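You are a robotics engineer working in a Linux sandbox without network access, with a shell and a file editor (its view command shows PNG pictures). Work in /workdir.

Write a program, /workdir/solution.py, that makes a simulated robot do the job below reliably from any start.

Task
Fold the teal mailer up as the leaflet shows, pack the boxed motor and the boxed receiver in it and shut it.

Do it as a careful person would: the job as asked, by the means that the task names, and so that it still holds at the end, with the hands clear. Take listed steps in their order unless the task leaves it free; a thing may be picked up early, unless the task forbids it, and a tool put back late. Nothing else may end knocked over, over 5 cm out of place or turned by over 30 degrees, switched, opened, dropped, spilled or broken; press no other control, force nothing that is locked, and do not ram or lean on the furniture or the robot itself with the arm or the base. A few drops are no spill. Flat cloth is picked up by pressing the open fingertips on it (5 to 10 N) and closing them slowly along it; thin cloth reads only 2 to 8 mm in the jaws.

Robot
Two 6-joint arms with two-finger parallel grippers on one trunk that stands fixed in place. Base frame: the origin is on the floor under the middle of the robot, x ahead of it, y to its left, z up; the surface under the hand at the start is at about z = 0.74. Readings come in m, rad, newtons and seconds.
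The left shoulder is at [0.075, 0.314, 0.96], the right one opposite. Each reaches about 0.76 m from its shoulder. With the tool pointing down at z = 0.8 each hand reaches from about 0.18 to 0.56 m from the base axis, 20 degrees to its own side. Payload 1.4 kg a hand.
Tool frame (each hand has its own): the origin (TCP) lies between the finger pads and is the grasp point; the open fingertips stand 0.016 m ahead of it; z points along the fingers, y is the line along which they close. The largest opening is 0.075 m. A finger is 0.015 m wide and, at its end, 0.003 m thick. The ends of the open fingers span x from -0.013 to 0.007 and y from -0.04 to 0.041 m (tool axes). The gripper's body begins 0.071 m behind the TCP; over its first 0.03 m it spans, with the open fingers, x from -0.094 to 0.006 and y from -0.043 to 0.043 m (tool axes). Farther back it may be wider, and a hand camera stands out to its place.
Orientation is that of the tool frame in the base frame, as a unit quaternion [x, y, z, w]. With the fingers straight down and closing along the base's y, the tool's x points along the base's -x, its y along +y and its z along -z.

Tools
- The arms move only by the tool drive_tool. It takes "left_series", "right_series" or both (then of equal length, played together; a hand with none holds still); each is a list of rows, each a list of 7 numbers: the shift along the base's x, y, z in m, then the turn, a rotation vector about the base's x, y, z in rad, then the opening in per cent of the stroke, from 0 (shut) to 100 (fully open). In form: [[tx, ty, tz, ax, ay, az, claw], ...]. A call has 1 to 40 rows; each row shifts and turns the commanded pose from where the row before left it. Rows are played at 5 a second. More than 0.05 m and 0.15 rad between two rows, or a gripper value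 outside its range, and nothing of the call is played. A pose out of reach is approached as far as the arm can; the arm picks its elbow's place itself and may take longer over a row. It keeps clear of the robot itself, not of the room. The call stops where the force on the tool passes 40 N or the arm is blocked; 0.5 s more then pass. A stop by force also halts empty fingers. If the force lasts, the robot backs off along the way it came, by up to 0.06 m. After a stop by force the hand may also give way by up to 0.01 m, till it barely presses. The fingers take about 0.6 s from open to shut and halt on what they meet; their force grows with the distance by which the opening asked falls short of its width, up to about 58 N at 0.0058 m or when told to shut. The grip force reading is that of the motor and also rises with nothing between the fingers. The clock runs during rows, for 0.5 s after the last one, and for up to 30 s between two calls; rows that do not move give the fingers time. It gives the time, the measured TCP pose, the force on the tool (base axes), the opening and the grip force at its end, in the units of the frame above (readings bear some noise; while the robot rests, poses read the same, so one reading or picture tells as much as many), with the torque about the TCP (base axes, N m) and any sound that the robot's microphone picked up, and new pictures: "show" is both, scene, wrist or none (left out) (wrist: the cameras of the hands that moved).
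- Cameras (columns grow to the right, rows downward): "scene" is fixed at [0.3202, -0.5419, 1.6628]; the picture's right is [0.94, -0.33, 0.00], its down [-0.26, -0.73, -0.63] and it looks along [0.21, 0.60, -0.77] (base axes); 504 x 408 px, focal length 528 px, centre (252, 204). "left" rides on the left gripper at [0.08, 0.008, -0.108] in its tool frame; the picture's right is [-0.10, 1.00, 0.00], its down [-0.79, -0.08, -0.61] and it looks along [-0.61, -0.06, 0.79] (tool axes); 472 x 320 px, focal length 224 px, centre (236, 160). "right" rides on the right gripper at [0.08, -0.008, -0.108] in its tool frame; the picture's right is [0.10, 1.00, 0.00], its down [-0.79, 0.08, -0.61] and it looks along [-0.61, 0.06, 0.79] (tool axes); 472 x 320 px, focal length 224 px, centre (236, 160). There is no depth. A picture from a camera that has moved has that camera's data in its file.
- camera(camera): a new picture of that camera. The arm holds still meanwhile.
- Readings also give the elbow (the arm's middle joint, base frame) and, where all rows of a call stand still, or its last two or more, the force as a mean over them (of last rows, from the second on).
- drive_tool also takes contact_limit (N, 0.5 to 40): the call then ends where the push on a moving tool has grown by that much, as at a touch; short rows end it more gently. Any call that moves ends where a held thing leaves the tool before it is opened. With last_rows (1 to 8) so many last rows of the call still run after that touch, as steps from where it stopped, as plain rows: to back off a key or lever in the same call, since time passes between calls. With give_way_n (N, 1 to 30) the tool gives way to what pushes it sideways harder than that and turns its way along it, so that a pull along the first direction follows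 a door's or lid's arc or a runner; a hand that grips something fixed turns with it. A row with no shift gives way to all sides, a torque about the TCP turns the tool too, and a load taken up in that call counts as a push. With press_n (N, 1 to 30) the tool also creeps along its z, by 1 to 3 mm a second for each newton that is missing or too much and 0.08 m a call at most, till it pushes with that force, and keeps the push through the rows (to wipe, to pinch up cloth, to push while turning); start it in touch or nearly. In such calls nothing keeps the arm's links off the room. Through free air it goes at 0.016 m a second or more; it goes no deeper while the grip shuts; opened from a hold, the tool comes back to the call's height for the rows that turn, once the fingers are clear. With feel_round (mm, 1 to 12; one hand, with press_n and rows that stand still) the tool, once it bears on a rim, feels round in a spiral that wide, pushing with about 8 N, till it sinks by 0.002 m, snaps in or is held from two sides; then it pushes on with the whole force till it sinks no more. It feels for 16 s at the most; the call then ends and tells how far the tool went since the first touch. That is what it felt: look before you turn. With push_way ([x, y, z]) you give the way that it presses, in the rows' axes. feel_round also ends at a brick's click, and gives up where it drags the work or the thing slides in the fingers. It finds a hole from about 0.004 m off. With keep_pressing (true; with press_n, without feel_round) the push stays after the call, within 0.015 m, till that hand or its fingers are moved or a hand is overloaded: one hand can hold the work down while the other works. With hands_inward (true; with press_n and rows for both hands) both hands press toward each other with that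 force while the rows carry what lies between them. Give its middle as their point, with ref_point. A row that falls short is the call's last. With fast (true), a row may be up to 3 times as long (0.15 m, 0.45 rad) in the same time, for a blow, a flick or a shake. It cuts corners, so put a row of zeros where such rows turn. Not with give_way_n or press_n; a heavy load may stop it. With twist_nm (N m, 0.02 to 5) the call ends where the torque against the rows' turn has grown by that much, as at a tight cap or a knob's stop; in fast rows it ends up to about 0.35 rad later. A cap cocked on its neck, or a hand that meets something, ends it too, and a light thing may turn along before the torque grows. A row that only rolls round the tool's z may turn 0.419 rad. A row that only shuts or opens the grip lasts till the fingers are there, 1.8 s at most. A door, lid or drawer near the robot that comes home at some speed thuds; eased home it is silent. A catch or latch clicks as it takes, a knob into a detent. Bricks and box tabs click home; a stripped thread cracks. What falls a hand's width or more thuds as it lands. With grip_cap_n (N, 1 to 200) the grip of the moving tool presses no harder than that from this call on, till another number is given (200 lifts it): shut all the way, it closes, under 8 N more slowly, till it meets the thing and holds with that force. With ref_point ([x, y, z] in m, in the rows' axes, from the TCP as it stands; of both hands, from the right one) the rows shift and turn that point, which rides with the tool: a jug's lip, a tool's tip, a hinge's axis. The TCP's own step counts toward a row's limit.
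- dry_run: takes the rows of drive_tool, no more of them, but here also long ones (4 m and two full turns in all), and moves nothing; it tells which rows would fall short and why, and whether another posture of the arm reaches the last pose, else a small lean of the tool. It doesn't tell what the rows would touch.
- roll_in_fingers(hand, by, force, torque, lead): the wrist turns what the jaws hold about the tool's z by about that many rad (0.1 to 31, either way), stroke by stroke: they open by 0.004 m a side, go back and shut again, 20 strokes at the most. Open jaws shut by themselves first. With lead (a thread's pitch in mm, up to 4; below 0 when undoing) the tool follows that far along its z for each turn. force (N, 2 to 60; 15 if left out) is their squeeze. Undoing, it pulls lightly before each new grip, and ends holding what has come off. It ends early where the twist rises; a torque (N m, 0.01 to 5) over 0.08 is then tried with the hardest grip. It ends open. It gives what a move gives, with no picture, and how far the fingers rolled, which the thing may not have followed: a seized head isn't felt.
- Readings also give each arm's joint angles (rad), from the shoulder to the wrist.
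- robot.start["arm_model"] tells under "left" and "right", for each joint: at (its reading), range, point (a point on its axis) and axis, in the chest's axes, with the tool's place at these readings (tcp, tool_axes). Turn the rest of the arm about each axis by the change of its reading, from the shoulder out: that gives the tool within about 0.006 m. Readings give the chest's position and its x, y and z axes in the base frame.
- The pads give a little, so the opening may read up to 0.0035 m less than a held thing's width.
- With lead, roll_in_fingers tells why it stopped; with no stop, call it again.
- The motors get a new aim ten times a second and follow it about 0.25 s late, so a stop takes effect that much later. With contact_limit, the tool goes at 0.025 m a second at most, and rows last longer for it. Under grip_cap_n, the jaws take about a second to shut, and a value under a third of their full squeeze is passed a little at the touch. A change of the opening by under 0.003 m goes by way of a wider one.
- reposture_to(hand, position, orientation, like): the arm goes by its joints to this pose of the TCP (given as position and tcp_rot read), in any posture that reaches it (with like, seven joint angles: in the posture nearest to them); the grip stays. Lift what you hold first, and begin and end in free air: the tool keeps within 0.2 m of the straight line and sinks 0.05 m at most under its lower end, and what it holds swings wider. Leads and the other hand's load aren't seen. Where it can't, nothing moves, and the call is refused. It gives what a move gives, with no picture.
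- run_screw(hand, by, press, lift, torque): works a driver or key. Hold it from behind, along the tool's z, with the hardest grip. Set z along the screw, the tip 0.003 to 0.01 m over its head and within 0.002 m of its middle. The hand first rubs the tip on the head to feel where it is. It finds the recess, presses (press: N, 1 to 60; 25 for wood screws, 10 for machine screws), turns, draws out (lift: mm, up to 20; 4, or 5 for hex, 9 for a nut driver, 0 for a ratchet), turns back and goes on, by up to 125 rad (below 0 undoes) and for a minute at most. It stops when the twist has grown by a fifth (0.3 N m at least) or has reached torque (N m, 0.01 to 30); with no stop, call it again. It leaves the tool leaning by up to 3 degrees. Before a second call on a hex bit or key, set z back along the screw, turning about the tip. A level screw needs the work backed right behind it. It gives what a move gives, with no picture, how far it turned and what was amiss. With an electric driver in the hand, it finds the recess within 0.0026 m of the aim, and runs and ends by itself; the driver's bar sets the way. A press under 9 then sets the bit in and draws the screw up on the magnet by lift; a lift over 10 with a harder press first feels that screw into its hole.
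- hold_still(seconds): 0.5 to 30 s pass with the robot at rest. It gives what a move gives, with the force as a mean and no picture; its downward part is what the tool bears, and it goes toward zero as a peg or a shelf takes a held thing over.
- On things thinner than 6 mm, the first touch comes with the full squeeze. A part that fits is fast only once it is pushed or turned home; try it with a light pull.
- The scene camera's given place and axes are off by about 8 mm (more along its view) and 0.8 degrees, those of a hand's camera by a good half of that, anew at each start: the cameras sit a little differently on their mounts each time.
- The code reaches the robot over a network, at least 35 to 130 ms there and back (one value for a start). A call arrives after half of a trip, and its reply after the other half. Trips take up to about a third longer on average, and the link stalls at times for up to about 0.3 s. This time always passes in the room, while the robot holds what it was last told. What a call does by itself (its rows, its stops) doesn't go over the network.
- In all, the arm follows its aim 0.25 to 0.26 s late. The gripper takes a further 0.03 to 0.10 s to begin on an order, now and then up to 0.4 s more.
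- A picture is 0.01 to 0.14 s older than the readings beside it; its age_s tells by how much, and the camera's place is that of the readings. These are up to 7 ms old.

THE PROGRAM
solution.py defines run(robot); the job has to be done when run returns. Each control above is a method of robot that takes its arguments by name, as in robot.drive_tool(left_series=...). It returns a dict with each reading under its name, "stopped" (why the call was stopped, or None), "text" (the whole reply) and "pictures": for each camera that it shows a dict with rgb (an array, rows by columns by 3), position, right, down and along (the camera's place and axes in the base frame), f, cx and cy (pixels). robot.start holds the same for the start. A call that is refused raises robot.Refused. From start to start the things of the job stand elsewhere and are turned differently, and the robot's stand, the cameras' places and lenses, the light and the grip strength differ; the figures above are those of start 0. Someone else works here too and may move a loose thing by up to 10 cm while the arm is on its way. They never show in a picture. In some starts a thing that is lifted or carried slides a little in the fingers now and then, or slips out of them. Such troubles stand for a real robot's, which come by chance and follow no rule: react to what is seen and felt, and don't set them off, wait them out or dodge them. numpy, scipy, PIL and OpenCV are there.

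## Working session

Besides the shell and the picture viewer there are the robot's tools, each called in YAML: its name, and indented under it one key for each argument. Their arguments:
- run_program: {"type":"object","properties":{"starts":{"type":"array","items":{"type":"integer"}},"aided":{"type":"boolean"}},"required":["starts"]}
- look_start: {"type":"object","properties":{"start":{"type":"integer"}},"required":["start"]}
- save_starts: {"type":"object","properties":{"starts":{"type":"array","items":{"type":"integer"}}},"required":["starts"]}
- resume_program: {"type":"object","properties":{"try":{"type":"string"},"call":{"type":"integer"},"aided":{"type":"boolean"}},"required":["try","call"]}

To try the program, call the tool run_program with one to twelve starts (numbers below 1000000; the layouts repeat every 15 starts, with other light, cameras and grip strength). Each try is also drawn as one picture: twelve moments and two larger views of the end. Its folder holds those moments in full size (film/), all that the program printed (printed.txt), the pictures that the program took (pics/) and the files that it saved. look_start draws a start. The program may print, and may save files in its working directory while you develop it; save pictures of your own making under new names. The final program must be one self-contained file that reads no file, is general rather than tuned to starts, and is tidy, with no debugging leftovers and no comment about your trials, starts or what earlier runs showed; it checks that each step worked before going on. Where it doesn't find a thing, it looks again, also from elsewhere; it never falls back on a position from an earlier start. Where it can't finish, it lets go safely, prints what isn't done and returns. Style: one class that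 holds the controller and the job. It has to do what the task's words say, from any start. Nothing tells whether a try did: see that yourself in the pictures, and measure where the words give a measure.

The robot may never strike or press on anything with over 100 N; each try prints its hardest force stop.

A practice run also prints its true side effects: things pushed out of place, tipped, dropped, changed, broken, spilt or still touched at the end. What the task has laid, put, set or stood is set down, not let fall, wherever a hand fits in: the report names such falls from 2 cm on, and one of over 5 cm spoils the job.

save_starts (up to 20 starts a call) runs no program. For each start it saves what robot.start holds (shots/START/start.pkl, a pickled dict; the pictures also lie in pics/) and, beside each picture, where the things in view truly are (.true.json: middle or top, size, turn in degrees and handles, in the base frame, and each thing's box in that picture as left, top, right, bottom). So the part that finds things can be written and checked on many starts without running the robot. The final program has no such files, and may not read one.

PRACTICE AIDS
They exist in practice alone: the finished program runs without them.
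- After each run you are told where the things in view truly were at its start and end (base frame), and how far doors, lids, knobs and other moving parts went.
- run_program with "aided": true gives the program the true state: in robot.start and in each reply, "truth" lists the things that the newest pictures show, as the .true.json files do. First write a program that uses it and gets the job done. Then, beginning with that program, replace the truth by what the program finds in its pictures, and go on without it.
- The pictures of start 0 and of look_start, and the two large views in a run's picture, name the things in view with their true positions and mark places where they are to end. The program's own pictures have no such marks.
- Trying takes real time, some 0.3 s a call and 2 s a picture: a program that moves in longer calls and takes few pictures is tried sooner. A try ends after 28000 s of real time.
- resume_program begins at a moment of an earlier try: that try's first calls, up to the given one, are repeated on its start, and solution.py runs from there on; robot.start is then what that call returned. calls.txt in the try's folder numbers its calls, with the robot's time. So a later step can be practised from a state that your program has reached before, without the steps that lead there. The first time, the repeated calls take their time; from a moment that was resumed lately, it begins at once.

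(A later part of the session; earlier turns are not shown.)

```bash
cd /workdir; dev/L 108 48 278 335 190; echo; dev/L 108 58 384 430 190
```

```text
281 LOOK [1] 0.85/190 [407.8 8.6] -91.8 d [-0.8 0.] front=79(79) back=91(92) lid=-21(-22) Ro=38(1) Lo=39(31)(1)
285 (90, 75, 10) [0.419, 0.007, 0.741] -92.0 Ro=90.4 Rt=66.8 Ri=19.0 Lo=31.3
287 (88, 90, 60) [0.419, 0.007, 0.741] -92.0 front=79.0 Ro=89.9 Rt=69.7 Ri=78.5 Lo=31.3
292 stroked 4 4 10 [82.8 -1.5 19.5] 9.20 False [0.419, 0.007, 0.741] -92.0 front=79.0 Ro=90.4 Rt=67.3 Ri=112.7 Lo=31.3
296 stroked 4 6 14 [84.2 -7. 3.4] 10.10 False [0.419, 0.007, 0.741] -92.0 front=79.0 Ro=90.4 Rt=66.0 Ri=113.9 Lo=31.3
300 stroked 13 200 5 [83.9 -7. 5.5] 13.10 False [0.42, 0.007, 0.741] -91.0 front=78.9 Ro=90.2 Rt=65.6 Ri=114.1 Lo=31.3
304 stroked 12 200 5 [84.5 -7.6 5.8] 12.10 False [0.42, 0.007, 0.741] -91.0 front=78.9 Ro=90.3 Rt=63.3 Ri=116.3 Lo=31.3
308 stroked 11 200 5 [83.8 -5.8 6.8] 10.90 False [0.42, 0.007, 0.741] -91.0 front=78.9 Ro=90.4 Rt=66.1 Ri=113.8 Lo=31.3
312 stroked 10 200 5 [83.2 -6.6 6.3] 9.30 False [0.42, 0.007, 0.741] -91.0 front=78.9 Ro=90.4 Rt=65.2 Ri=114.6 Lo=31.0
316 stroked 4 9 19 [83.8 -7.7 2.2] 9.50 False [0.42, 0.007, 0.741] -91.0 front=78.9 Ro=90.4 Rt=70.3 Ri=109.8 Lo=30.8
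319 open [0.42, 0.007, 0.741] -91.0 front=78.9 Ro=88.8 Rt=55.9 Ri=104.7 Lo=30.8
322 LOOK [1] 0.70/145 [410. 12.5] -91.4 d [2.2 3.9] front=79(79) back=91(91) lid=-22(-22) Ro=86(52) Rt=82~4(40) Ri=97~4(71) Lo=39(31)(1)
326 (90, 75, 10) [0.421, 0.007, 0.741] -90.0 lid=-21.7 Rfe=130.0 Ro=65.0 Rt=42.4 Ri=76.8 Lo=29.5
328 (88, 90, 60) [0.421, 0.007, 0.741] -90.0 back=91.2 lid=-21.7 Rfe=131.3 Ro=65.5 Rt=40.6 Ri=78.7 Lo=29.5
333 stroked 4 4 10 [72.3 31.4 52.7] 3.70 False [0.421, 0.007, 0.741] -90.0 lid=-21.7 Rfe=132.9 Ro=66.4 Rt=40.8 Ri=78.6 Lo=29.5

386 LOOK [1] 0.86/249 [414.6 8.1] -91.4 d [0.9 -1.6] front=82(82) back=92(92) lid=-20(-21) Ro=37(1) Lo=39(31)(1)
390 (90, 75, 10) [0.411, 0.011, 0.741] -91.0 Ro=90.5 Rt=61.6 Ri=24.1 Lo=31.2
392 (88, 90, 60) [0.411, 0.011, 0.741] -91.0 front=82.2 Ro=90.7 Rt=61.0 Ri=78.8 Lo=31.2
397 stroked 4 4 10 [83.6 -2.3 9.3] 10.10 False [0.411, 0.011, 0.741] -91.0 front=82.1 Ro=90.4 Rt=60.6 Ri=119.0 Lo=31.2
401 stroked 4 6 14 [84.1 -7.4 4.7] 9.70 False [0.412, 0.011, 0.741] -91.0 front=82.1 Ro=90.5 Rt=59.6 Ri=119.9 Lo=31.2
405 stroked 13 200 5 [83.6 -3.1 8.5] 13.10 False [0.412, 0.011, 0.741] -91.0 front=82.1 Ro=90.4 Rt=56.6 Ri=120.8 Lo=31.2
409 stroked 12 200 5 [83. -2. 10.1] 12.00 False [0.412, 0.011, 0.741] -90.0 front=82.1 Ro=90.4 Rt=57.4 Ri=120.5 Lo=31.2
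412 r [84.4 -1.4 23.9] e [3.2 -3.4 10.9] F [-1.1 3.5 -10.5] w11 stopped in row 1 (right hand): the held thing left the tool GAP 29
413 r [83.6 -0.5 19.] e [2.5 -2.5 6.] F [-0.9 2.4 -9.1] w11 stopped in row 5 (right hand): the held thing left the tool GAP 25
413 l [79.8 22.4 32.2] e [0. 4.5 1.7] F [0.3 -3. -13.4] w2 stopped in row 5 (right hand): the held thing left the tool GAP 25
414 r [83.3 1.2 12.2] e [2.1 -0.8 -0.8] F [-0.1 -0.2 -4.5] w11 stopped in row 6 (left hand): the arm was blocked GAP 27
414 l [80.9 23. 32.9] e [1.1 5.1 2.4] F [0.1 -2.7 -14.2] w2 stopped in row 6 (left hand): the arm was blocked GAP 27
414 TROUBLE lock the right wall an arm was stopped on its way 
422 l [81.3 -8. 81.5] e [-1.1 -3.4 -40.] F [5.8 -19.9 17.2] w18 stopped in row 3 (right hand): the held thing left the tool
428 LOOK [1, -1] 0.13/252 [483.7 -30.5] -12.9 d [69.2 -38.6] front=148~6(82) back=68~5(75) lid=-11~5(-20) Ro=90~4(90) Rt=90~8(59) Ri=60~8(121) Lo=54(30)
```

```bash
cd /workdir; for s in 45 48 51 52 53 54 56 57 58; do echo "== $s"; grep -h "(90, 75, 10)\|(88, 90, 60)" runs/108_start$s/log.txt | sed 's/  */ /g; s/\[ /[/g; s/ \]/]/g; s/\[0[^]]*\]//; s/ [RL][fb]e=[^ ]*//g' | cut -c1-160; done
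```

```text
== 45
251 (90, 75, 10)  -90.0 front=82.2 Ro=90.4 Rt=74.3 Ri=12.1 Lo=40.4 Lt=1.3 Li=1.3
253 (88, 90, 60)  -90.0 front=82.2 Ro=88.9 Rt=92.2 Ri=58.6 Lo=40.3 Lt=1.3 Li=1.3
284 (90, 75, 10)  -88.0 front=82.3 Ro=89.4 Rt=90.9 Ri=89.6 Lo=91.2 Lt=77.5 Li=11.8
286 (88, 90, 60)  -88.0 front=82.3 Ro=89.4 Rt=90.9 Ri=89.6 Lo=89.8 Lt=90.9 Li=57.1
== 48
285 (90, 75, 10)  -92.0 Ro=90.4 Rt=66.8 Ri=19.0 Lo=31.3 Lt=1.3 Li=1.3
287 (88, 90, 60)  -92.0 front=79.0 Ro=89.9 Rt=69.7 Ri=78.5 Lo=31.3 Lt=1.3 Li=1.3
326 (90, 75, 10)  -90.0 lid=-21.7 Ro=65.0 Rt=42.4 Ri=76.8 Lo=29.5 Lt=1.2 Li=1.2
328 (88, 90, 60)  -90.0 back=91.2 lid=-21.7 Ro=65.5 Rt=40.6 Ri=78.7 Lo=29.5 Lt=1.2
379 (90, 75, 10)  -89.0 lid=-20.4 Ro=59.1 Rt=43.4 Ri=76.3 Lo=30.6 Lt=1.1 Li=1.1
381 (88, 90, 60)  -89.0 back=89.7 lid=-20.4 Ro=58.8 Rt=42.2 Ri=77.7 Lo=30.6 Lt=1.1 Li=1.1
== 51
257 (90, 75, 10)  -92.0 front=82.0 Ro=90.4 Rt=76.2 Ri=11.9 Lo=34.1 Lt=1.2 Li=1.3
259 (88, 90, 60)  -92.0 front=82.0 Ro=89.1 Rt=92.0 Ri=56.8 Lo=34.1 Lt=1.2 Li=1.3
295 (90, 75, 10)  -91.0 front=81.8 back=81.4 Ro=89.4 Rt=89.8 Ri=90.7 Lo=91.3 Lt=82.6 Li=10.3
297 (88, 90, 60)  -91.0 front=81.8 Ro=89.4 Rt=89.8 Ri=90.7 Lo=89.9 Lt=89.6 Li=70.2
== 52
244 (90, 75, 10)  -93.0 Ro=90.4 Rt=72.0 Ri=12.3 Lo=40.0 Lt=1.3 Li=1.3
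246 (88, 90, 60)  -93.0 back=90.4 Ro=89.3 Rt=89.9 Ri=58.2 Lo=40.0 Lt=1.3 Li=1.3
278 (90, 75, 10)  -92.0 front=80.8 back=80.8 Ro=89.4 Rt=88.0 Ri=92.5 Lo=91.6 Lt=78.3 Li=11.4
280 (88, 90, 60)  -92.0 front=80.8 Ro=89.4 Rt=87.9 Ri=92.5 Lo=90.4 Lt=88.2 Li=68.7
== 53
318 (90, 75, 10)  -92.0 front=82.4 Ro=90.4 Rt=76.9 Ri=11.6 Lo=39.4 Lt=1.3 Li=1.3
320 (88, 90, 60)  -92.0 front=82.4 Ro=88.8 Rt=92.7 Ri=54.1 Lo=39.4 Lt=1.3 Li=1.3
356 (90, 75, 10)  -90.0 front=82.5 back=82.1 Ro=89.5 Rt=91.0 Ri=89.5 Lo=91.4 Lt=82.5 Li=10.2
358 (88, 90, 60)  -90.0 front=82.5 Ro=89.5 Rt=91.0 Ri=89.5 Lo=90.5 Lt=90.5 Li=65.2
== 54
283 (90, 75, 10)  -91.0 front=81.0 Ro=90.4 Rt=75.9 Ri=12.0 Lo=40.1 Lt=1.3 Li=1.3
285 (88, 90, 60)  -91.0 back=88.8 Ro=89.0 Rt=90.4 Ri=59.8 Lo=40.0 Lt=1.3 Li=1.3
316 (90, 75, 10)  -89.0 front=81.0 Ro=89.4 Rt=88.5 Ri=91.9 Lo=91.7 Lt=73.3 Li=12.2
318 (88, 90, 60)  -89.0 front=81.0 Ro=89.4 Rt=88.3 Ri=92.2 Lo=89.8 Lt=88.8 Li=61.6
== 56
258 (90, 75, 10)  -91.0 front=81.7 Ro=90.4 Rt=72.1 Ri=12.3 Lo=39.9 Lt=1.3 Li=1.3
260 (88, 90, 60)  -91.0 front=81.7 Ro=88.8 Rt=91.6 Ri=58.0 Lo=39.9 Lt=1.3 Li=1.3
296 (90, 75, 10)  -91.0 front=81.8 back=81.4 Ro=89.4 Rt=89.7 Ri=90.7 Lo=91.3 Lt=83.0 Li=10.0
298 (88, 90, 60)  -91.0 front=81.8 Ro=89.4 Rt=89.4 Ri=91.1 Lo=90.3 Lt=89.4 Li=68.2
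== 57
308 (90, 75, 10)  -86.0 front=83.5 Ro=90.4 Rt=72.7 Ri=12.3 Lo=39.3 Lt=1.3 Li=1.3
310 (88, 90, 60)  -86.0 front=83.6 Ro=89.0 Rt=94.2 Ri=54.5 Lo=39.2 Lt=1.3 Li=1.3
342 (90, 75, 10)  -85.0 front=83.5 Ro=89.5 Rt=92.9 Ri=87.6 Lo=90.6 Lt=74.9 Li=12.1
344 (88, 90, 60)  -85.0 front=83.5 Ro=89.5 Rt=92.8 Ri=87.7 Lo=89.8 Lt=93.2 Li=60.6
== 58
390 (90, 75, 10)  -91.0 Ro=90.5 Rt=61.6 Ri=24.1 Lo=31.2 Lt=1.3 Li=1.3
392 (88, 90, 60)  -91.0 front=82.2 Ro=90.7 Rt=61.0 Ri=78.8 Lo=31.2 Lt=1.3 Li=1.3
```

```bash
cd /workdir; for s in 45 48 51 52 53 54 56 57 58; do echo "== $s"; grep -h -B6 "(90, 75, 10)" runs/108_start$s/log.txt | head -7| sed 's/  */ /g; s/\[ /[/g; s/ \]/]/g' | cut -c1-230; done; cat src/dev.py
```

```text
== 45
232 LOOK [-1, 1] 0.60/337 [411.3 4.2] -87.8 d [-1.5 -2.] front=82(82) back=42(43) lid=12(10) Rfe=99(96) Rbe=87(85) Ro=39(39) Rt=3~3(1) Lfe=94(95) Lbe=91(89) Lo=39(41) Lt=3~3(1) Li=4~3(1)
236 LOOK [1, -1] 0.78/525 [413.4 1.8] -88.4 d [2.1 -2.4] front=82 back=43 lid=12 Rfe=99(96) Rbe=87(85) Ro=38(39) Rt=3(1) Lfe=94(95) Lbe=90(89) Lo=40(41) Li=3~3(1)
236 TRY raise the left wall 0 margin 14.5
236 MARK s4 t=514
241 LOOK [1] 0.88/263 [412.4 5.] -90.3 d [-1. 3.2] front=82(82) back=91(91) lid=12(10) Rfe=99 Rbe=87 Ro=38 Rt=3(1) Lfe=94(95) Lbe=85~4(86) Lo=39(40) Li=3~3(1)
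247 LOOK [1] 0.86/258 [413.4 4.8] -90.3 d [1. -0.2] front=82(82) back=91(91) lid=-21(-22) Rfe=99 Rbe=88 Ro=38 Rt=3(1) Lfe=94(95) Lbe=84~4(86) Lo=39(40) Li=3~3(1)
251 (90, 75, 10) [0.414, 0.003, 0.741] -90.0 front=82.2 Rfe=95.4 Rbe=90.1 Ro=90.4 Rt=74.3 Ri=12.1 Lfe=95.0 Lbe=85.9 Lo=40.4 Lt=1.3 Li=1.3
== 48
266 LOOK [-1, 1] 0.56/323 [409.5 4.2] -90.6 d [-0.9 -3.2] front=79(79) back=42(43) lid=11(9) Rfe=97(94) Rbe=88(87) Ro=39(39) Rt=3~3(1) Lfe=93(92) Lbe=88(86) Lo=38(40) Lt=4~3(1) Li=4~3(1)
270 LOOK [1, -1] 0.77/492 [411.4 3.3] -90.9 d [1.8 -0.9] front=79 back=43 lid=11 Rfe=97(94) Rbe=88(87) Ro=38(39) Lfe=93(92) Lbe=88(86) Lo=39(40) Lt=3~3(1)
270 TRY raise the left wall 0 margin 14.1
270 MARK s4 t=556
275 LOOK [1] 0.88/198 [408.6 8.6] -92.1 d [-2.8 5.3] front=79(79) back=91(92) lid=11(9) Rfe=97 Rbe=88 Ro=38 Rt=3(1) Lfe=93(92) Lbe=85~4(85) Lo=39(31) Lt=3~3(1)
281 LOOK [1] 0.85/190 [407.8 8.6] -91.8 d [-0.8 0.] front=79(79) back=91(92) lid=-21(-22) Rfe=97 Rbe=88 Ro=38 Rt=3(1) Lfe=93(91) Lbe=85~4(85) Lo=39(31) Lt=3~3(1)
285 (90, 75, 10) [0.419, 0.007, 0.741] -92.0 Rfe=93.7 Rbe=89.8 Ro=90.4 Rt=66.8 Ri=19.0 Lfe=91.3 Lbe=85.0 Lo=31.3 Lt=1.3 Li=1.3
== 51
238 LOOK [-1, 1] 0.52/329 [403.5 2.1] -88.5 d [0.8 -4.6] front=82(82) back=41(43) lid=12(9) Rfe=96(93) Rbe=88(86) Ro=40(39) Lfe=93(94) Lbe=91(88) Lo=39(40)
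242 LOOK [1, -1] 0.73/497 [403.8 3.3] -88.8 d [1.1 -3.4] front=82 back=42 lid=12 Rfe=96(93) Rbe=88(86) Ro=40(39) Lfe=93(94) Lbe=91(88) Lo=41(40)
242 TRY raise the left wall 0 margin 15.7
242 MARK s4 t=518
247 LOOK [1] 0.80/235 [401.8 8.2] -90.4 d [-2. 4.9] front=82(82) back=90(91) lid=12(9) Rfe=95 Rbe=88 Ro=39 Lfe=93(95) Lbe=85~4(85) Lo=41(34)
253 LOOK [1] 0.83/239 [402.7 8.6] -90.2 d [0.9 0.4] front=82(82) back=90(91) lid=-20(-22) Rfe=95 Rbe=88 Ro=39 Lfe=93(94) Lbe=85~4(84) Lo=41(34)
257 (90, 75, 10) [0.398, -0.008, 0.741] -92.0 front=82.0 Rfe=93.0 Rbe=90.1 Ro=90.4 Rt=76.2 Ri=11.9 Lfe=94.4 Lbe=84.4 Lo=34.1 Lt=1.2 Li=1.3
== 52
225 LOOK [-1, 1] 0.64/337 [404.7 1.] -90.8 d [-0.5 -3.4] front=81(81) back=42(43) lid=11(9) Rfe=95(92) Rbe=88(86) Ro=39(39) Rt=3~3(1) Lfe=94(94) Lbe=93(91) Lo=39(40) Lt=3~3(1) Li=4~3(1)
229 LOOK [1, -1] 0.86/506 [406.5 0.8] -91.2 d [1.8 -0.1] front=81 back=42 lid=11 Rfe=94(92) Rbe=88(86) Ro=38(39) Rt=3(1) Lfe=94(94) Lbe=93(91) Lo=39(40) Li=3~3(1)
229 TRY raise the left wall 0 margin 14.4
229 MARK s4 t=478
234 LOOK [1] 0.86/203 [401.8 6.2] -93.0 d [-4.7 5.3] front=81(81) back=90(91) lid=11(9) Rfe=94 Rbe=88 Ro=38 Rt=3(1) Lfe=94(94) Lbe=85~4(86) Lo=39(40) Li=3~3(1)
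240 LOOK [1] 0.85/215 [400.9 5.1] -93.2 d [-0.9 -1.1] front=81(81) back=90(90) lid=-20(-22) Rfe=94 Rbe=88 Ro=38 Rt=3(1) Lfe=94(94) Lbe=85~4(86) Lo=39(40) Li=3~3(1)
244 (90, 75, 10) [0.394, 0.009, 0.742] -93.0 Rfe=92.1 Rbe=90.1 Ro=90.4 Rt=72.0 Ri=12.3 Lfe=94.9 Lbe=86.5 Lo=40.0 Lt=1.3 Li=1.3
== 53
292 TRY raise the left wall 0 margin 14.1
292 MARK s4 t=581
292 slide mailer -1 (422, 0)
303 LOOK [1, -1] 0.82/529 [415.5 0.8] -90.1 d [-6.5 0.8] front=82 back=43 lid=11 Rfe=96(94) Rbe=88(87) Ro=39(39) Lfe=93(93) Lbe=96(93) Lo=39(40)
308 LOOK [1] 0.86/233 [412.1 6.6] -91.1 d [-3.5 5.8] front=82(82) back=90(90) lid=11(10) Rfe=96 Rbe=88 Ro=39 Lfe=93(93) Lbe=85~4(84) Lo=39(39)
314 LOOK [1] 0.77/251 [413. 6.5] -90.9 d [1. -0.1] front=82(82) back=90(90) lid=-20(-21) Rfe=96 Rbe=89 Ro=38 Lfe=93(93) Lbe=85~4(84) Lo=39(39)
318 (90, 75, 10) [0.412, -0.005, 0.741] -92.0 front=82.4 Rfe=93.9 Rbe=90.1 Ro=90.4 Rt=76.9 Ri=11.6 Lfe=93.1 Lbe=84.2 Lo=39.4 Lt=1.3 Li=1.3
== 54
264 LOOK [-1, 1] 0.50/309 [412.7 -5.4] -90.0 d [0.3 -4.6] front=81(81) back=41(43) lid=13(10) Rfe=100(94) Rbe=85(84) Ro=40(39) Lfe=93(94) Lbe=92(89) Lo=36(41)
268 LOOK [1, -1] 0.78/499 [413.4 -5.4] -90.4 d [1. -4.6] front=81 back=42 lid=13 Rfe=98(94) Rbe=85(84) Ro=40(39) Lfe=93(94) Lbe=92(89) Lo=41(41)
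268 TRY raise the left wall 0 margin 16.0
268 MARK s4 t=568
273 LOOK [1] 0.78/204 [407.1 -0.4] -91.0 d [-6.3 5.] front=81(81) back=88(89) lid=13(10) Rfe=97 Rbe=85 Ro=39 Lfe=93(94) Lbe=85~4(84) Lo=41(40)
279 LOOK [1] 0.78/204 [406.2 -0.6] -90.6 d [-0.8 -0.2] front=81(81) back=88(89) lid=-21(-22) Rfe=97 Rbe=85 Ro=39 Lfe=93(94) Lbe=85~4(84) Lo=41(40)
283 (90, 75, 10) [0.407, 0.001, 0.741] -91.0 front=81.0 Rfe=93.4 Rbe=90.0 Ro=90.4 Rt=75.9 Ri=12.0 Lfe=93.7 Lbe=83.7 Lo=40.1 Lt=1.3 Li=1.3
== 56
239 LOOK [-1, 1] 0.43/336 [414.7 1.9] -87.4 d [0.2 -3.5] front=82(82) back=42(43) lid=12(9) Rfe=93~4(94) Rbe=86(84) Ro=39(38) Ri=3~3 Lfe=88~8(94) Lbe=89(86) Lo=37(40) Lt=3~3(1)
243 LOOK [1, -1] 0.68/501 [414.5 0.8] -87.6 d [-0.1 -4.6] front=82 back=42 lid=12 Rfe=94~4(94) Rbe=86(84) Ro=39(38) Lfe=88~8(94) Lbe=89(86) Lo=42(40)
243 TRY raise the left wall 0 margin 16.8
243 MARK s4 t=542
248 LOOK [1] 0.57/262 [409.3 6.] -88.8 d [-5.2 5.2] front=82(82) back=89(89) lid=12(9) Rfe=93~3 Rbe=86 Ro=38 Lfe=88~8(94) Lbe=85~4(85) Lo=42(40)
254 LOOK [1] 0.62/250 [408.4 5.9] -88.5 d [-0.9 -0.1] front=81(82) back=89(89) lid=-21(-22) Rfe=93~3 Rbe=86 Ro=38 Lfe=88~8(94) Lbe=85~4(85) Lo=42(40)
258 (90, 75, 10) [0.409, -0.009, 0.742] -91.0 front=81.7 Rfe=93.6 Rbe=90.1 Ro=90.4 Rt=72.1 Ri=12.3 Lfe=94.0 Lbe=84.9 Lo=39.9 Lt=1.3 Li=1.3
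== 57
289 LOOK [-1, 1] 0.53/318 [408.5 -0.3] -84.5 d [-1.3 -5.7] front=83(83) back=41(43) lid=12(9) Rfe=97~4(97) Rbe=86(84) Ro=38(38) Rt=3~3(1) Lfe=90(92) Lbe=88(85) Lo=37(40) Lt=3~3(1) Li=3~3(1)
293 LOOK [1, -1] 0.72/491 [408.9 1.8] -84.8 d [-0.9 -3.6] front=83 back=42 lid=12 Rfe=98~3(97) Rbe=86(84) Ro=38(38) Lfe=90(92) Lbe=88(85) Lo=41(40)
293 TRY raise the left wall 0 margin 16.1
293 MARK s4 t=571
298 LOOK [1] 0.67/276 [406.2 6.4] -85.1 d [-2.7 4.5] front=83(83) back=89(89) lid=12(9) Rfe=98 Rbe=86 Ro=37 Lfe=90(92) Lbe=85~4(85) Lo=41(39)
304 LOOK [1] 0.68/264 [408.2 6.3] -85.4 d [2. -0.] front=83(84) back=88(89) lid=-20(-21) Rfe=98 Rbe=86 Ro=37 Lfe=90(92) Lbe=85~4(85) Lo=41(39)
308 (90, 75, 10) [0.411, 0.004, 0.741] -86.0 front=83.5 Rfe=96.6 Rbe=90.0 Ro=90.4 Rt=72.7 Ri=12.3 Lfe=92.4 Lbe=84.9 Lo=39.3 Lt=1.3 Li=1.3
== 58
364 TRY raise the left wall 0 margin 14.3
364 MARK s4 t=680
364 slide mailer 1 (422, 0)
375 LOOK [1, -1] 0.80/519 [416. 4.2] -89.5 d [-6. 4.2] front=82 back=43 lid=10 Rfe=95(92) Rbe=88(87) Ro=38(38) Rt=3(1) Lfe=94(93) Lbe=95(93) Lo=39(40) Lt=3~3(1)
380 LOOK [1] 0.85/248 [413.6 9.7] -91.2 d [-2.4 5.5] front=82(82) back=92(92) lid=10(9) Rfe=95 Rbe=89 Ro=38 Rt=3(1) Lfe=94(93) Lbe=85~4(85) Lo=39(33) Lt=3~3(1)
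386 LOOK [1] 0.86/249 [414.6 8.1] -91.4 d [0.9 -1.6] front=82(82) back=92(92) lid=-20(-21) Rfe=95 Rbe=89 Ro=37 Rt=3(1) Lfe=94(93) Lbe=85~4(86) Lo=39(31) Lt=3~3(1)
390 (90, 75, 10) [0.411, 0.011, 0.741] -91.0 Rfe=91.7 Rbe=93.0 Ro=90.5 Rt=61.6 Ri=24.1 Lfe=93.3 Lbe=86.2 Lo=31.2 Lt=1.3 Li=1.3
    # ---- development ----
    calls = 0
    clicked = False
    locked = set()
    tries = 0
    verbose = False
    verbose2 = False
    truth = {}
    out = None

    def log(self, *a):
        if MailerJob.out is None:
            MailerJob.out = open('log.txt', 'w')
        f = lambda v: np.array2string(v, precision=1, suppress_small=True, max_line_width=200) if isinstance(v, np.ndarray) else (f'{v:.2f}' if isinstance(v, float) else str(v))
        print(self.calls, *map(f, a), file=MailerJob.out, flush=True)

    def keep_truth(self, reply):
        for t in reply.get('truth') or []:
            self.truth[t['name']] = dict(t, call=self.calls)

    def true_angles(self, since):
        out = {}
        for p in PANELS[1:]:
            n = p if isinstance(p, str) else HANDS[p[1]] + ' ' + p[0]
            n = n.replace('wing', 'lid wing').replace('top', 'wall top').replace('outer', 'outer wall').replace('inner', 'inner wall')
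            n = {'front': 'front wall', 'back': 'back wall', 'tuck': 'tuck flap'}.get(n, n)
            t = self.truth.get('teal mailer ' + n)
            if t and t['call'] > since:
                out[p] = t['now']
        return out

    @staticmethod
    def short(p):
        return p if isinstance(p, str) else 'RL'[p[1] < 0] + ''.join(w[0] for w in p[0].split())

    def trace(self, paths):
        M = self.mailer()
        if getattr(self, 'leaned', 0) > .03:
            self.log('LEAN', list(paths), np.degrees(self.leaned))
        self.leaned = 0
        for side in paths if self.verbose or self.reading['stopped'] or 'heard' in self.reading['text'] or 'approached' in self.reading['text'] else ():
            arm = self.arms[side]
            mirror = np.array([side, 1, 1])
            err = (self.true_pose(arm, arm.joints)[:3, 3] - arm.goal[:3, 3]) @ M[:3, :3] * mirror
            ex = [l[:260].replace("out of reach, approached as far as the arm can","OOR") for l in self.reading['text'].split('\n') if not l.startswith(('left_', 'right_', 'left joints', 'right joints', 'time_s', 'chest', 'stops so far'))]
            self.log(' ', arm.name[0], self.tip(side), 'e', err, 'F', self.felt(side) @ M[:3, :3] * mirror, 'w%.0f' % arm.width, *ex, *(['GAP %.0f' % self.gap()] if self.gap() < 35 else []))

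    def mark(self, name):
        import pickle
        d = {k: v for k, v in vars(self).items() if k not in ('robot', 'reading', 'panel_map', 'edge_points', 'edge_normals', 'edge_owners', 'edge_is_cut')}
        pickle.dump(d, open(f'mark_{name}.pkl', 'wb'))
        self.log('MARK', name, 't=%.0f' % self.reading['time_s'])

    def overlay(self, view, state, name):
        im = cv2.resize(np.uint8(255 * (view.rgb / 255) ** .8), None, fx=2, fy=2, interpolation=cv2.INTER_CUBIC)
        if hasattr(view, 'hits') and len(view.hits) == len(view.edges.points):
            for p, h in zip(self.visible_edges(view, state).pixels if 0 else view.edges.pixels, view.hits):
                cv2.circle(im, tuple(np.int32((p * 2 + .5) * 8)), 8, (255, 255, 0) if h else (255, 0, 0), -1, shift=3)
        cv2.drawContours(im, cv2.findContours(cv2.resize(view.hidden, None, fx=2, fy=2), cv2.RETR_LIST, cv2.CHAIN_APPROX_SIMPLE)[0], -1, (120, 120, 255))
        cv2.imwrite(name, im[..., ::-1])

    def save_look(self, views, spread, true):
        import pickle
        vs = [dict(vars(v), rgb=np.uint8(v.rgb), teal=None, tint=None, evidence=None) for v in views]
        pickle.dump((vs, self.state.copy(), spread, true), open(f'look_{self.calls:03d}.pkl', 'wb'))

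    def report(self, views, fit, true):
        d = (fit.state[:2] - self.state[:2])
        a = np.degrees(fit.state[3:]); sd = np.degrees(np.sqrt(np.diag(fit.spread)[3:]))
        txt = ' '.join(f"{self.short(p)}={v:.0f}" + (f"~{s:.0f}" if s > 2.5 else '') + (f"({true[p]:.0f})" if p in true else '') for p, v, s in zip(PANELS[1:], a, sd) if abs(v) > 2.5 or abs(true.get(p, 0)) > 1.5)
        self.log('LOOK', [v.side for v in views], '%.2f/%d' % (fit.share, fit.sought.sum()), fit.state[:2], '%.1f' % wrap(np.degrees(fit.state[2])), 'd', d, txt)
        for v in views:
            self.overlay(v, fit.state, f'v{self.calls:03d}_{HANDS.get(v.side, "scene")[0]}.jpg')

    def log_box(self, name, views, score, place):
        t = self.truth.get('boxed ' + name)
        if place is None:
            return self.log('BOX', name, 'none')
        self.log('BOX', name, [v.side for v in views], '%.2f' % score, place[:2], '%.0f' % np.degrees(place[2]), *([
            'err', place[:2] - np.array(t['centre'][:2]) * 1e3, '%.0f' % wrap(np.degrees(place[2]) - t['yaw'], 90 if name == 'motor' else 180),
            'z', t['foot_top_z'], 'OLD' * (t['call'] < self.calls - 2)] if t else []))

    def peek(self, *sides):
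        since = self.calls
        for side in sides:
            self.calls += 1
            self.keep_truth(self.robot.camera(camera=HANDS.get(side, 'scene')))
        t = self.truth.get('teal mailer', {})
        return ' '.join([str(t.get('centre')), str(t.get('yaw'))] + [f'{self.short(p)}={a:.1f}' for p, a in self.true_angles(since).items() if abs(a) > .45])

    _clouds = {}

    def cloud(self, w):
        from scipy.spatial import ConvexHull
        w = int(round(w / 5) * 5)
        if w not in self._clouds:
            P = []
            for piece in self.hand_shape(w):
                for t in piece[ConvexHull(piece).simplices].astype(float):
                    n = int(max(np.linalg.norm(t[0] - t[1]), np.linalg.norm(t[0] - t[2]), np.linalg.norm(t[1] - t[2])) / 9) + 1
                    P += [t[0] + (t[1] - t[0]) * i / n + (t[2] - t[0]) * j / n for i in range(n + 1) for j in range(n + 1 - i)]
            P = np.array(P)
            self._clouds[w] = P[np.unique(np.round(P / 8), axis=0, return_index=True)[1]]
        return self._clouds[w]

    def body(self, arm, joints):
        pose, p, ax = self.chain(arm, joints)
        links = np.vstack([np.linspace(a, b, 14) for a, b in [(p[2], p[3]), (p[3], p[4]), (p[4], p[5]), (p[4] - 30 * ax[4], p[4] + 30 * ax[4])]])
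        return carry(pose, self.cloud(arm.width)), links

    def gap(self, joints=None):
        from scipy.spatial import cKDTree
        if joints is None:
            shift = lambda arm: self.true_pose(arm, arm.joints) @ np.linalg.inv(self.chain(arm, arm.joints)[0])
            a, b = [[carry(shift(arm), q) for q in self.body(arm, arm.joints)] for arm in self.arms.values()]
        else:
            a, b = [self.body(arm, q) for arm, q in zip(self.arms.values(), joints)]
        return min(cKDTree(a[i]).query(b[k], distance_upper_bound=160)[0].min() - 36 * (i + k) for i in (0, 1) for k in (0, 1))
```

```bash
cd /workdir; grep -h "blocked" runs/10[3-8]_start*/log.txt | sed 's/  */ /g; s/\[ /[/g; s/ \]/]/g' | cut -c1-200 | head -30; dev/L 108 53 215 230 200; dev/L 108 58 290 300 200
```

```text
263 l [75.9 23.5 32.2] e [1.6 4.7 2.6] F [-0.5 -0.6 -18.1] w2 stopped in row 4 (left hand): the arm was blocked; the commanded pose is now the measured one
262 l [75.3 24.6 27.2] e [0.7 1.8 -2.4] F [-0.3 -0. -19.1] w2 stopped in row 4 (left hand): the arm was blocked; the commanded pose is now the measured one
208 r [-15.8 -105.9 5.2] e [-169.8 -34. -184.8] F [11.3 32.2 117.8] w0 left hand OOR: row 1 (row 1: the arm would meet the other arm; short by 0.025 m and 0.052 rad) right hand OOR: row 1 (row 1: the 
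208 l [57.3 129.7 118.3] e [-88.3 217.5 -71.7] F [-3.6 5.6 4.1] w0 left hand OOR: row 1 (row 1: the arm would meet the other arm; short by 0.025 m and 0.052 rad) right hand OOR: row 1 (row 1: the arm 
214 r [124.4 -57.3 4.6] e [35.6 -250.9 -5.6] F [-19.4 34.2 86.5] w0 left hand OOR: row 1 (row 1: the arm would meet the other arm; short by 0.034 m and 0.087 rad) right hand OOR: row 1 (row 1: the arm
214 l [87.8 39.1 116.] e [-46.9 100.8 105.8] F [7.5 -4.6 -16.9] w0 left hand OOR: row 1 (row 1: the arm would meet the other arm; short by 0.034 m and 0.087 rad) right hand OOR: row 1 (row 1: the arm 
356 r [66.5 16.7 59.7] e [-14.7 14.7 46.7] F [-4.5 12.4 -40.7] w4 stopped in row 8 (right hand): the arm was blocked; the commanded pose is now the measured one GAP 27
414 r [83.3 1.2 12.2] e [2.1 -0.8 -0.8] F [-0.1 -0.2 -4.5] w11 stopped in row 6 (left hand): the arm was blocked; the commanded pose is now the measured one GAP 27
414 l [80.9 23. 32.9] e [1.1 5.1 2.4] F [0.1 -2.7 -14.2] w2 stopped in row 6 (left hand): the arm was blocked; the commanded pose is now the measured one GAP 27
224 LOOK [-1] 0.82/266 [387.8 5.] -87.1 d [0.4 1.1] front=89(88) back=40(40) lid=12
226 l [113.3 87.3 5.5] e [4.4 4. 7.7] F [-3.9 1. -3.2] w0 stopped in row 6 (left hand): the force on the tool passed its limit at 40 N (the readings are from after the stop)
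226 TROUBLE fold the left ears in an arm was stopped on its way 
296 LOOK [-1] 0.83/252 [359.3 0.2] -91.7 d [-0.5 0.6] front=90(89) back=40(41) lid=12
298 l [113.6 86.1 4.9] e [4.4 3. 6.5] F [-3.9 1.5 -3.2] w0 stopped in row 6 (left hand): the force on the tool passed its limit at 40 N (the readings are from after the stop)
298 TROUBLE fold the left ears in an arm was stopped on its way 
```

```bash
cd /workdir/src; cat 2_see.py
```

```text
    # ---- The mailer's model ----

    def build_blank(self):
        """A map of the flat blank's panels, and points along their edges."""
        self.panel_map = np.zeros((720, 840), np.uint8)
        points, normals, owners = [], [], []
        for index, (_, _, _, outline) in enumerate(BLANK.values()):
            outline = np.array(outline, float)
            cv2.fillPoly(self.panel_map, [np.int32(((outline + (210, 110)) * 2 - .5) * 8)], index + 1, shift=3)
            for start, end in zip(outline, np.roll(outline, -1, 0)):
                length = np.linalg.norm(end - start)
                count = int(length / 4)
                points += [start + (end - start) * (k + .5) / count for k in range(count)]
                normals += [np.array([end[1] - start[1], start[0] - end[0], 0]) / length] * count
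                owners += [index] * count
        self.edge_points, self.edge_normals, self.edge_owners = map(np.array, (points, normals, owners))
        self.edge_is_cut = self.panel_at(self.edge_points + self.edge_normals[:, :2]) == 0
        self.edge_points -= CREASE_INSET * self.edge_normals[:, :2] * ~self.edge_is_cut[:, None]
        self.rides_on = np.eye(len(PANELS), dtype=bool)
        for index, (parent, *_) in enumerate(BLANK.values()):
            if parent:
                self.rides_on[index] |= self.rides_on[PANELS.index(parent)]

    def panel_at(self, points):
        cells = np.clip((points + (210, 110)) * 2, 0, (839, 719)).astype(int)
        return self.panel_map[cells[..., 1], cells[..., 0]]

    def mailer(self, state=None):
        """The state holds the mailer's x, y and yaw, then the angle of each crease."""
        x, y, yaw = (self.state if state is None else state)[:3]
        return frame(spin(Z * yaw), (x, y, TABLE))

    def angle(self, panel):
        return np.degrees(self.state[2 + PANELS.index(panel)])

    def expect(self, panel, degrees, doubt):
        """Note where a crease should now stand, give or take `doubt` degrees."""
        index = 2 + PANELS.index(panel)
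        self.state[index] = np.radians(degrees)
        self.spread[index], self.spread[:, index] = 0, 0
        self.spread[index, index] = np.radians(doubt) ** 2

    def panel_frames(self, state):
        """For each panel: where its flat coordinates lie, its crease's axis and a point on that."""
        frames, axes, pivots = [self.mailer(state)], [Z], [self.mailer(state)[:3, 3]]
        for (parent, away, crease, _), angle in zip(list(BLANK.values())[1:], state[3:]):
            held_by, axis, pivot = frames[PANELS.index(parent)], cross(away, Z), away * crease + Z * CARD / 2
            frames.append(held_by @ hinge(axis, pivot, angle))
            axes.append(held_by[:3, :3] @ axis)
            pivots.append(carry(held_by, pivot))
        return np.array(frames), np.array(axes), np.array(pivots)

    def depths(self, frames, eye, targets):
        """Where the rays from the eye meet each panel, as a share of the way to their targets."""
        result = np.full((len(frames), len(targets)), np.inf)
        for index, pose in enumerate(frames):
            start, rays = (eye - pose[:3, 3]) @ pose[:3, :3], (targets - eye) @ pose[:3, :3]
            for face in (0, CARD):
                share = (face - start[2]) / np.where(np.abs(rays[:, 2]) < 1e-6, 1e-6, rays[:, 2])
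                hit = (share > 0) & (self.panel_at(start[:2] + rays[:, :2] * share[:, None]) == index + 1)
                result[index, hit] = np.minimum(result[index, hit], share[hit])
        return result

    # ---- Pictures ----

    @staticmethod
    def given_camera(picture):
        axes = np.array([picture[key] for key in ('right', 'down', 'along')]).T
        return frame(Rotation.from_matrix(axes).as_matrix(), np.array(picture['position']) * 1e3)

    def wrist_camera(self, arm, tip, errors):
        return tip @ nudge(arm.mount, errors[22:])

    def take(self, side):
        """A view from a hand's camera, or with side 0 from the scene camera."""
        name = HANDS.get(side, 'scene')
        reply = self.robot.camera(camera=name)
        picture = reply['pictures'][name]
        self.calls += 1  #D
        self.keep_truth(reply)  #D
        view = SimpleNamespace(side=side, rgb=picture['rgb'].astype(np.float32), focal=picture['f'],
                               centre=np.array([picture['cx'], picture['cy']]) - .5)
        if side:
            arm = self.arms[side]
            arm.local = np.zeros(6)
            tip = self.true_pose(arm, arm.joints)
            view.joints, view.pivot = arm.joints, tip[:3, 3]
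            view.camera, view.doubt = self.wrist_camera(arm, tip, arm.errors), np.r_[[1.2] * 3, [.004] * 3]
        else:
            given = self.given_camera(picture)
            view.pivot = given[:3, 3]
            view.camera, view.doubt = nudge(given, self.scene_error), np.r_[[1] * 3, [.001] * 3]
        view.twist = np.zeros(6)
        view.hidden = self.robot_mask(view)
        self.tint_view(view)
        return view

    @staticmethod
    def tint_view(view):
        red, green, blue = np.moveaxis(view.rgb, 2, 0)
        view.tint = green - red
        view.teal = (np.clip((view.tint / (green + red + 10) - .06) / .14, 0, 1)
                     * np.clip((.14 - np.abs((blue - green) / (blue + green + 10) + .01)) / .04, 0, 1))
        view.evidence = (2 * view.teal - 1) * (1 - view.hidden)

    @staticmethod
    def camera_of(view):
        pivot = frame(place=view.pivot)
        return nudge(pivot, view.twist) @ np.linalg.inv(pivot) @ view.camera

    def project(self, view, points):
        local = carry(np.linalg.inv(self.camera_of(view)), points)
        return view.centre + view.focal * local[..., :2] / np.maximum(local[..., 2:], 5)

    def on_level(self, view, pixels, height):
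        """The points at a height over the table that these pixels show."""
        camera = self.camera_of(view)
        rays = np.c_[(pixels - view.centre) / view.focal, np.ones(len(pixels))] @ camera[:3, :3].T
        return camera[:3, 3] + rays * ((TABLE + height - camera[2, 3]) / np.minimum(rays[:, 2], -1e-3))[:, None]

    @staticmethod
    def hand_shape(width):
        """Convex pieces of a hand, by their corners in the tip's frame."""
        def block(*spans):
            return np.stack(np.meshgrid(*spans), -1).reshape(-1, 3)
        pieces = [block((-102, 7), (-47, 47), (-102, -76)), block((-74, -14), (-30, 30), (-215, -100)),
                  block((-100, 7), (-28 - width / 2, 28 + width / 2), (-80, -72))]
        for sign in (1, -1):
            cuts = [block((least, 6), sign * (width / 2 + np.array([0, thick])), [-behind])
                    for behind, least, thick in FINGER]
            pieces += [np.vstack(pair) for pair in zip(cuts, cuts[1:])]
        return pieces + [block((-15, 75), (-13, 13), (-144, -134)), block((72, 106), (-20, 20), (-152, -120))]

    def robot_mask(self, view):
        """The part of a picture that the robot may cover."""
        mask = np.zeros(view.rgb.shape[:2], np.uint8)
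        cube = np.stack(np.meshgrid(*[(-1, 1)] * 3), -1).reshape(-1, 3)
        to_camera = np.linalg.inv(view.camera)
        for side, arm in self.arms.items():
            tip = self.true_pose(arm, arm.joints)
            pieces = [carry(tip, piece) for piece in self.hand_shape(arm.width)]
            if side == view.side:
                pieces = pieces[:-2]
            else:
                points = self.chain(arm, arm.joints)[1]
                pieces += [np.vstack([a + 36 * cube, b + 36 * cube]) for a, b in zip(points, points[1:])]
            for piece in pieces:
                piece = piece[carry(to_camera, piece)[:, 2] > 10]
                if len(piece) > 2:
                    pixels = np.clip(self.project(view, piece), -3000, 3000).astype(np.int32)
                    cv2.fillConvexPoly(mask, cv2.convexHull(pixels), 1)
        return cv2.dilate(mask, np.ones((7, 7), np.uint8))

    @staticmethod
    def sample(image, pixels, outside=0):
        return map_coordinates(image, [pixels[..., 1], pixels[..., 0]], order=1, cval=outside)

    def visible_edges(self, view, state, carrier=0):
        """The edge points that should show in a view as a step from teal to another colour."""
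        frames, axes, pivots = self.panel_frames(state)
        eye = self.camera_of(view)[:3, 3]
        poses = frames[self.edge_owners]
        upper = np.einsum('ni,ni->n', eye - poses[:, :3, 3], poses[:, :3, 2]) > CARD / 2
        points = np.einsum('nij,nj->ni', poses[:, :3, :3], np.c_[self.edge_points, CARD * upper]) + poses[:, :3, 3]
        normals = np.einsum('nij,nj->ni', poses[:, :3, :3], self.edge_normals)
        pixels = self.project(view, points)
        keep = np.flatnonzero((self.sample(view.hidden, pixels, 1) == 0) & self.rides_on[self.edge_owners, carrier])
        points, normals, pixels, faces = points[keep], normals[keep], pixels[keep], poses[keep, :3, 2]
        along = self.project(view, points + cross(faces, normals)) - pixels
        across = along[:, ::-1] * (1, -1) / np.maximum(np.linalg.norm(along, axis=1), 1e-6)[:, None]
        zoom = np.einsum('ni,ni->n', self.project(view, points + normals) - pixels, across)
        across *= np.sign(zoom)[:, None]
        back = points + faces * np.where(upper[keep], -CARD, CARD)[:, None]
        rim = np.einsum('ni,ni->n', self.project(view, back) - pixels, across)
        distance = np.linalg.norm(points - eye, axis=1)
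        camera = self.camera_of(view)
        outward = across @ camera[:3, :2].T * (distance / view.focal)[:, None]
        inside, outside = np.split(self.depths(frames, eye, np.vstack(
            [points - 1.5 * outward, points + (2 + np.maximum(rim, 0))[:, None] * outward])), 2, axis=1)
        owners = self.edge_owners[keep]
        own = inside[owners, np.arange(len(keep))]
        cut = self.edge_is_cut[keep]
        usable = (np.isfinite(own) & (inside.min(0) > own - 1 / distance) & (np.abs(zoom) > .1)
                  & np.where(cut, (rim > 1.2) & (outside.min(0) > 1) | np.isinf(outside.min(0)),
                             (rim < 0) & np.isinf(outside.min(0))))
        return SimpleNamespace(points=points[usable], pixels=pixels[usable], across=across[usable],
                               owners=owners[usable], axes=axes, pivots=pivots)

    def find_steps(self, view, edges, reach):
        """For each edge point, how far off the nearest clear step lies and how clear it is."""
        span = int(min(30, 2.5 * reach.max() + 2))
        offsets = np.arange(-span - 2, span + 2.1, .5)
        line = edges.pixels[:, None] + edges.across[:, None] * offsets[:, None]
        teal, tint = self.sample(view.teal, line, np.nan), self.sample(view.tint, line)
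        teal[self.sample(view.hidden, line) > 0] = np.nan
        step = np.nan_to_num(np.minimum(teal[:, :-8], teal[:, 1:-7] + .3) - np.minimum(teal[:, 6:-2], teal[:, 8:]))
        step *= np.clip((tint[:, 3:-5] - tint[:, 5:-3]) / (.25 * np.abs(tint[:, :-8]) + 3), 0, 2) / 4 + .5
        rows = np.arange(len(step))
        best = np.argmax(step * np.exp(-.5 * (offsets[4:-4] / (1.5 * reach[:, None] + 1.5)) ** 2), axis=1)
        window = np.minimum.accumulate(tint[rows[:, None], best[:, None] + np.arange(9)][:, 1:], axis=1)
        share = (window - window[:, -1:]) / (window[:, :1] - window[:, -1:] + 1e-3)
        return offsets[best] + .25 + share.sum(1) / 2, np.clip((step[rows, best] - .2) / .4, 0, 1)

    def edge_slopes(self, view, edges):
        """How each edge point moves across its edge with the state and with the camera."""
        camera = self.camera_of(view)
        local = carry(np.linalg.inv(camera), edges.points)
        pull = np.c_[edges.across, -np.einsum('ni,ni->n', edges.across, local[:, :2]) / local[:, 2]]
        pull = pull * (view.focal / local[:, 2:]) @ camera[:3, :3].T
        swing = cross(edges.axes, edges.points[:, None] - edges.pivots)
        by_state = np.c_[pull[:, :2], np.einsum('nki,ni->nk', swing, pull) * self.rides_on[edges.owners]]
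        return by_state, -np.c_[pull, cross(edges.points - view.pivot, pull)]

    def fit(self, views, state, spread, widths=(12, 8, 5, 3, 2, 1.2, .8, .8)):
        """Fit the model's edges to the views. Gives the state, its spread and the share of edges found."""
        size = len(state)
        prior = np.diag(np.r_[np.zeros(size), np.concatenate([view.doubt ** 2 for view in views])])
        prior[:size, :size] = spread
        mean = np.r_[state, np.zeros(6 * len(views))]
        guess = np.r_[state, np.concatenate([view.twist for view in views])]
        for width in widths:
            matrix = np.linalg.inv(prior)
            vector = matrix @ (mean - guess)
            found, sought = np.zeros((2, len(PANELS)))
            for number, view in enumerate(views):
                edges = view.edges = self.visible_edges(view, guess[:size])
                if not len(edges.points):
                    continue
                slopes = np.zeros((len(edges.points), len(guess)))
                slopes[:, :size], slopes[:, size + 6 * number:][:, :6] = self.edge_slopes(view, edges)
                reach = np.clip(np.sqrt(np.einsum('ni,ij,nj->n', slopes, prior, slopes)), .8, width)
                misses, clear = self.find_steps(view, edges, reach)
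                weights = clear / (1 + (misses / reach) ** 2) ** 2 / (reach + .4) ** 2
                matrix += slopes.T @ (slopes * weights[:, None])
                vector += slopes.T @ (weights * misses)
                view.hits = (clear > .3) & (np.abs(misses) < 1.5)
                found += np.bincount(edges.owners, view.hits, len(PANELS))
                sought += np.bincount(edges.owners, minlength=len(PANELS))
            guess = guess + np.linalg.solve(matrix, vector)
            for view, twist in zip(views, guess[size:].reshape(-1, 6)):
                view.twist = twist
        return SimpleNamespace(state=guess[:size], spread=np.linalg.inv(matrix)[:size, :size], found=found,
                               sought=sought, share=found.sum() / max(sought.sum(), 30),
                               certainty=matrix[size:, size:], twists=[view.twist for view in views])

    def silhouette(self, view, state):
        mask = np.zeros(view.teal.shape, np.uint8)
        to_camera = np.linalg.inv(self.camera_of(view))
        for pose, (*_, outline) in zip(self.panel_frames(state)[0], BLANK.values()):
            points = carry(pose, np.c_[outline, np.full(len(outline), CARD / 2)])
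            points = points[carry(to_camera, points)[:, 2] > 10]
            if len(points) > 2:
                cv2.fillPoly(mask, [np.int32(np.clip(self.project(view, points), -3000, 3000) * 8)], 1, shift=3)
        return mask

    def from_above(self, view, image, middle, half, cell, height=CARD):
        """An image redrawn as a map of the table about `middle`, rows along x and columns along y."""
        ticks = np.arange(-half, half + 1, cell)
        grid = np.stack(np.meshgrid(middle[0] + ticks, middle[1] + ticks, [TABLE + height], indexing='ij'), -1)
        pixels = self.project(view, grid[:, :, 0]).astype(np.float32)
        return cv2.remap(image.astype(np.float32), pixels[..., 0], pixels[..., 1], cv2.INTER_LINEAR)

    def search(self, views, state, half, yaws):
        """The state with the place and yaw at which the flat blank best covers the teal in the views."""
        cell, size = 4, 252
        evidence = sum(self.from_above(view, view.evidence, state, half + size, cell) for view in views)
        ticks = np.arange(-size, size + 1, cell)
        grid = np.stack(np.meshgrid(ticks, ticks, indexing='ij'), -1)
        best = (-np.inf, state)
        for yaw in state[2] + np.radians(yaws):
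            shape = np.float32(self.panel_at(grid @ spin(Z * yaw)[:2, :2]) > 0)
            score = cv2.matchTemplate(evidence, shape, cv2.TM_CCORR)
            place = state[:2] + np.array(np.unravel_index(np.argmax(score), score.shape)) * cell - half
            best = max(best, (score.max(), np.r_[place, yaw, state[3:]]), key=lambda pair: pair[0])
        return best[1]

    def cover(self, views, state):
        """How well the mailer in this state covers the teal in the views, and nothing else."""
        return sum(cv2.sumElems(view.evidence * self.silhouette(view, state))[0] for view in views) / 80

    def support(self, views, state, carrier=0):
        """The same, together with how many edges of a panel and of those it carries show where they should."""
        total = self.cover(views, state)
        for view in views:
            edges = self.visible_edges(view, state, carrier)
            if len(edges.points):
                misses, clear = self.find_steps(view, edges, np.full(len(edges.points), 2))
                total += np.sum(clear * np.exp(-(misses / 3) ** 2) - .3)
        return total

    def slide_onto_teal(self, views, state):
        """The state shifted and turned for as long as that covers more teal."""
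        steps = [np.r_[step, np.zeros(len(state) - 3)] / np.r_[1, 1, 130, np.ones(len(state) - 3)]
                 for step in np.ndindex(3, 3, 3) for step in [np.subtract(step, 1)] if np.abs(step).sum() < 3]
        for size in (45, 45, 22, 22, 11, 11, 5, 5):
            state = max((state + size * step for step in steps), key=partial(self.cover, views))
        return state

    def locate(self, views, state, spread):
        """Fit the model; try other angles for creases in doubt, and other places if it fits badly."""
        def better(start, loosened=(), doubts=()):
            loose = (best.prior[1] if best else spread).copy()
            for index, doubt in zip(loosened, doubts):
                loose[index], loose[:, index], loose[index, index] = 0, 0, doubt ** 2
            fit = self.fit(views, start, loose)
            fit.score, fit.prior = self.support(views, fit.state), (start, loose)
            fit = best if best and best.score > fit.score - 2 else fit
            for view, twist in zip(views, fit.twists):
                view.twist = twist
            return fit

        best = None
        best = better(state)
        for thorough in (False, True):
            if best.share < .62:
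                place = self.slide_onto_teal(views, best.state)[:3]
                best = better(np.r_[place, best.prior[0][3:]], (0, 1, 2), (10, 10, .08))
            for carrier in range(1, len(PANELS)):
                index, missing = 2 + carrier, (best.sought - best.found)[self.rides_on[:, carrier]].sum()
                if spread[index, index] > .08 ** 2 or thorough and missing > .2 * best.sought.sum():
                    angles = state[index] + np.radians(np.r_[-150:-30:6, -30:30:3, 30:151:6])
                    angles = angles[(angles > -.8) & (angles < 2.8)]
                    trials = np.tile(best.state, (len(angles), 1))
                    trials[:, index] = angles
                    angle = max(trials, key=lambda trial: self.support(views, trial, carrier)
                                - min(15 * abs(trial[index] - state[index]), 14))[index]
                    if abs(angle - best.state[index]) > .04:
                        start = np.r_[best.state[:3], best.prior[0][3:]]
                        start[index] = angle
                        best = better(start, [index], [.1])
            if best.share > .55:
                break
        return best

    def look(self, *sides, shift=4):
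        """Update the mailer's model from these cameras; it may have slid by `shift` mm. Tells whether they showed it."""
        since = self.calls  #D
        views = [self.take(side) for side in sides]
        spread = self.spread + np.diag(np.r_[shift, shift, shift / 150, [.01] * (len(PANELS) - 1)] ** 2)
        true = self.true_angles(since)  #D
        self.save_look(views, spread, true)  #D
        fit = self.locate(views, self.state, spread)
        if self.closing() > 60:
            ajar = self.state.copy()
            ajar[[2 + PANELS.index('lid'), 2 + PANELS.index('tuck')]] = np.radians((40, 55))
            fit = max(fit, self.locate(views, ajar, spread), key=lambda each: each.score)
        self.report(views, fit, true)  #D
        if fit.share > .55:
            self.state, self.spread = fit.state, fit.spread
            for view, twist in zip(views, fit.twists):
                if view.side:
                    self.arms[view.side].local = twist
        for arm in self.arms.values():
            arm.goal = self.true_pose(arm, arm.wanted)
        self.require(fit.share > .25 or fit.sought.sum() < 100, 'the mailer is not as it should be')
        return fit.share > .55
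```

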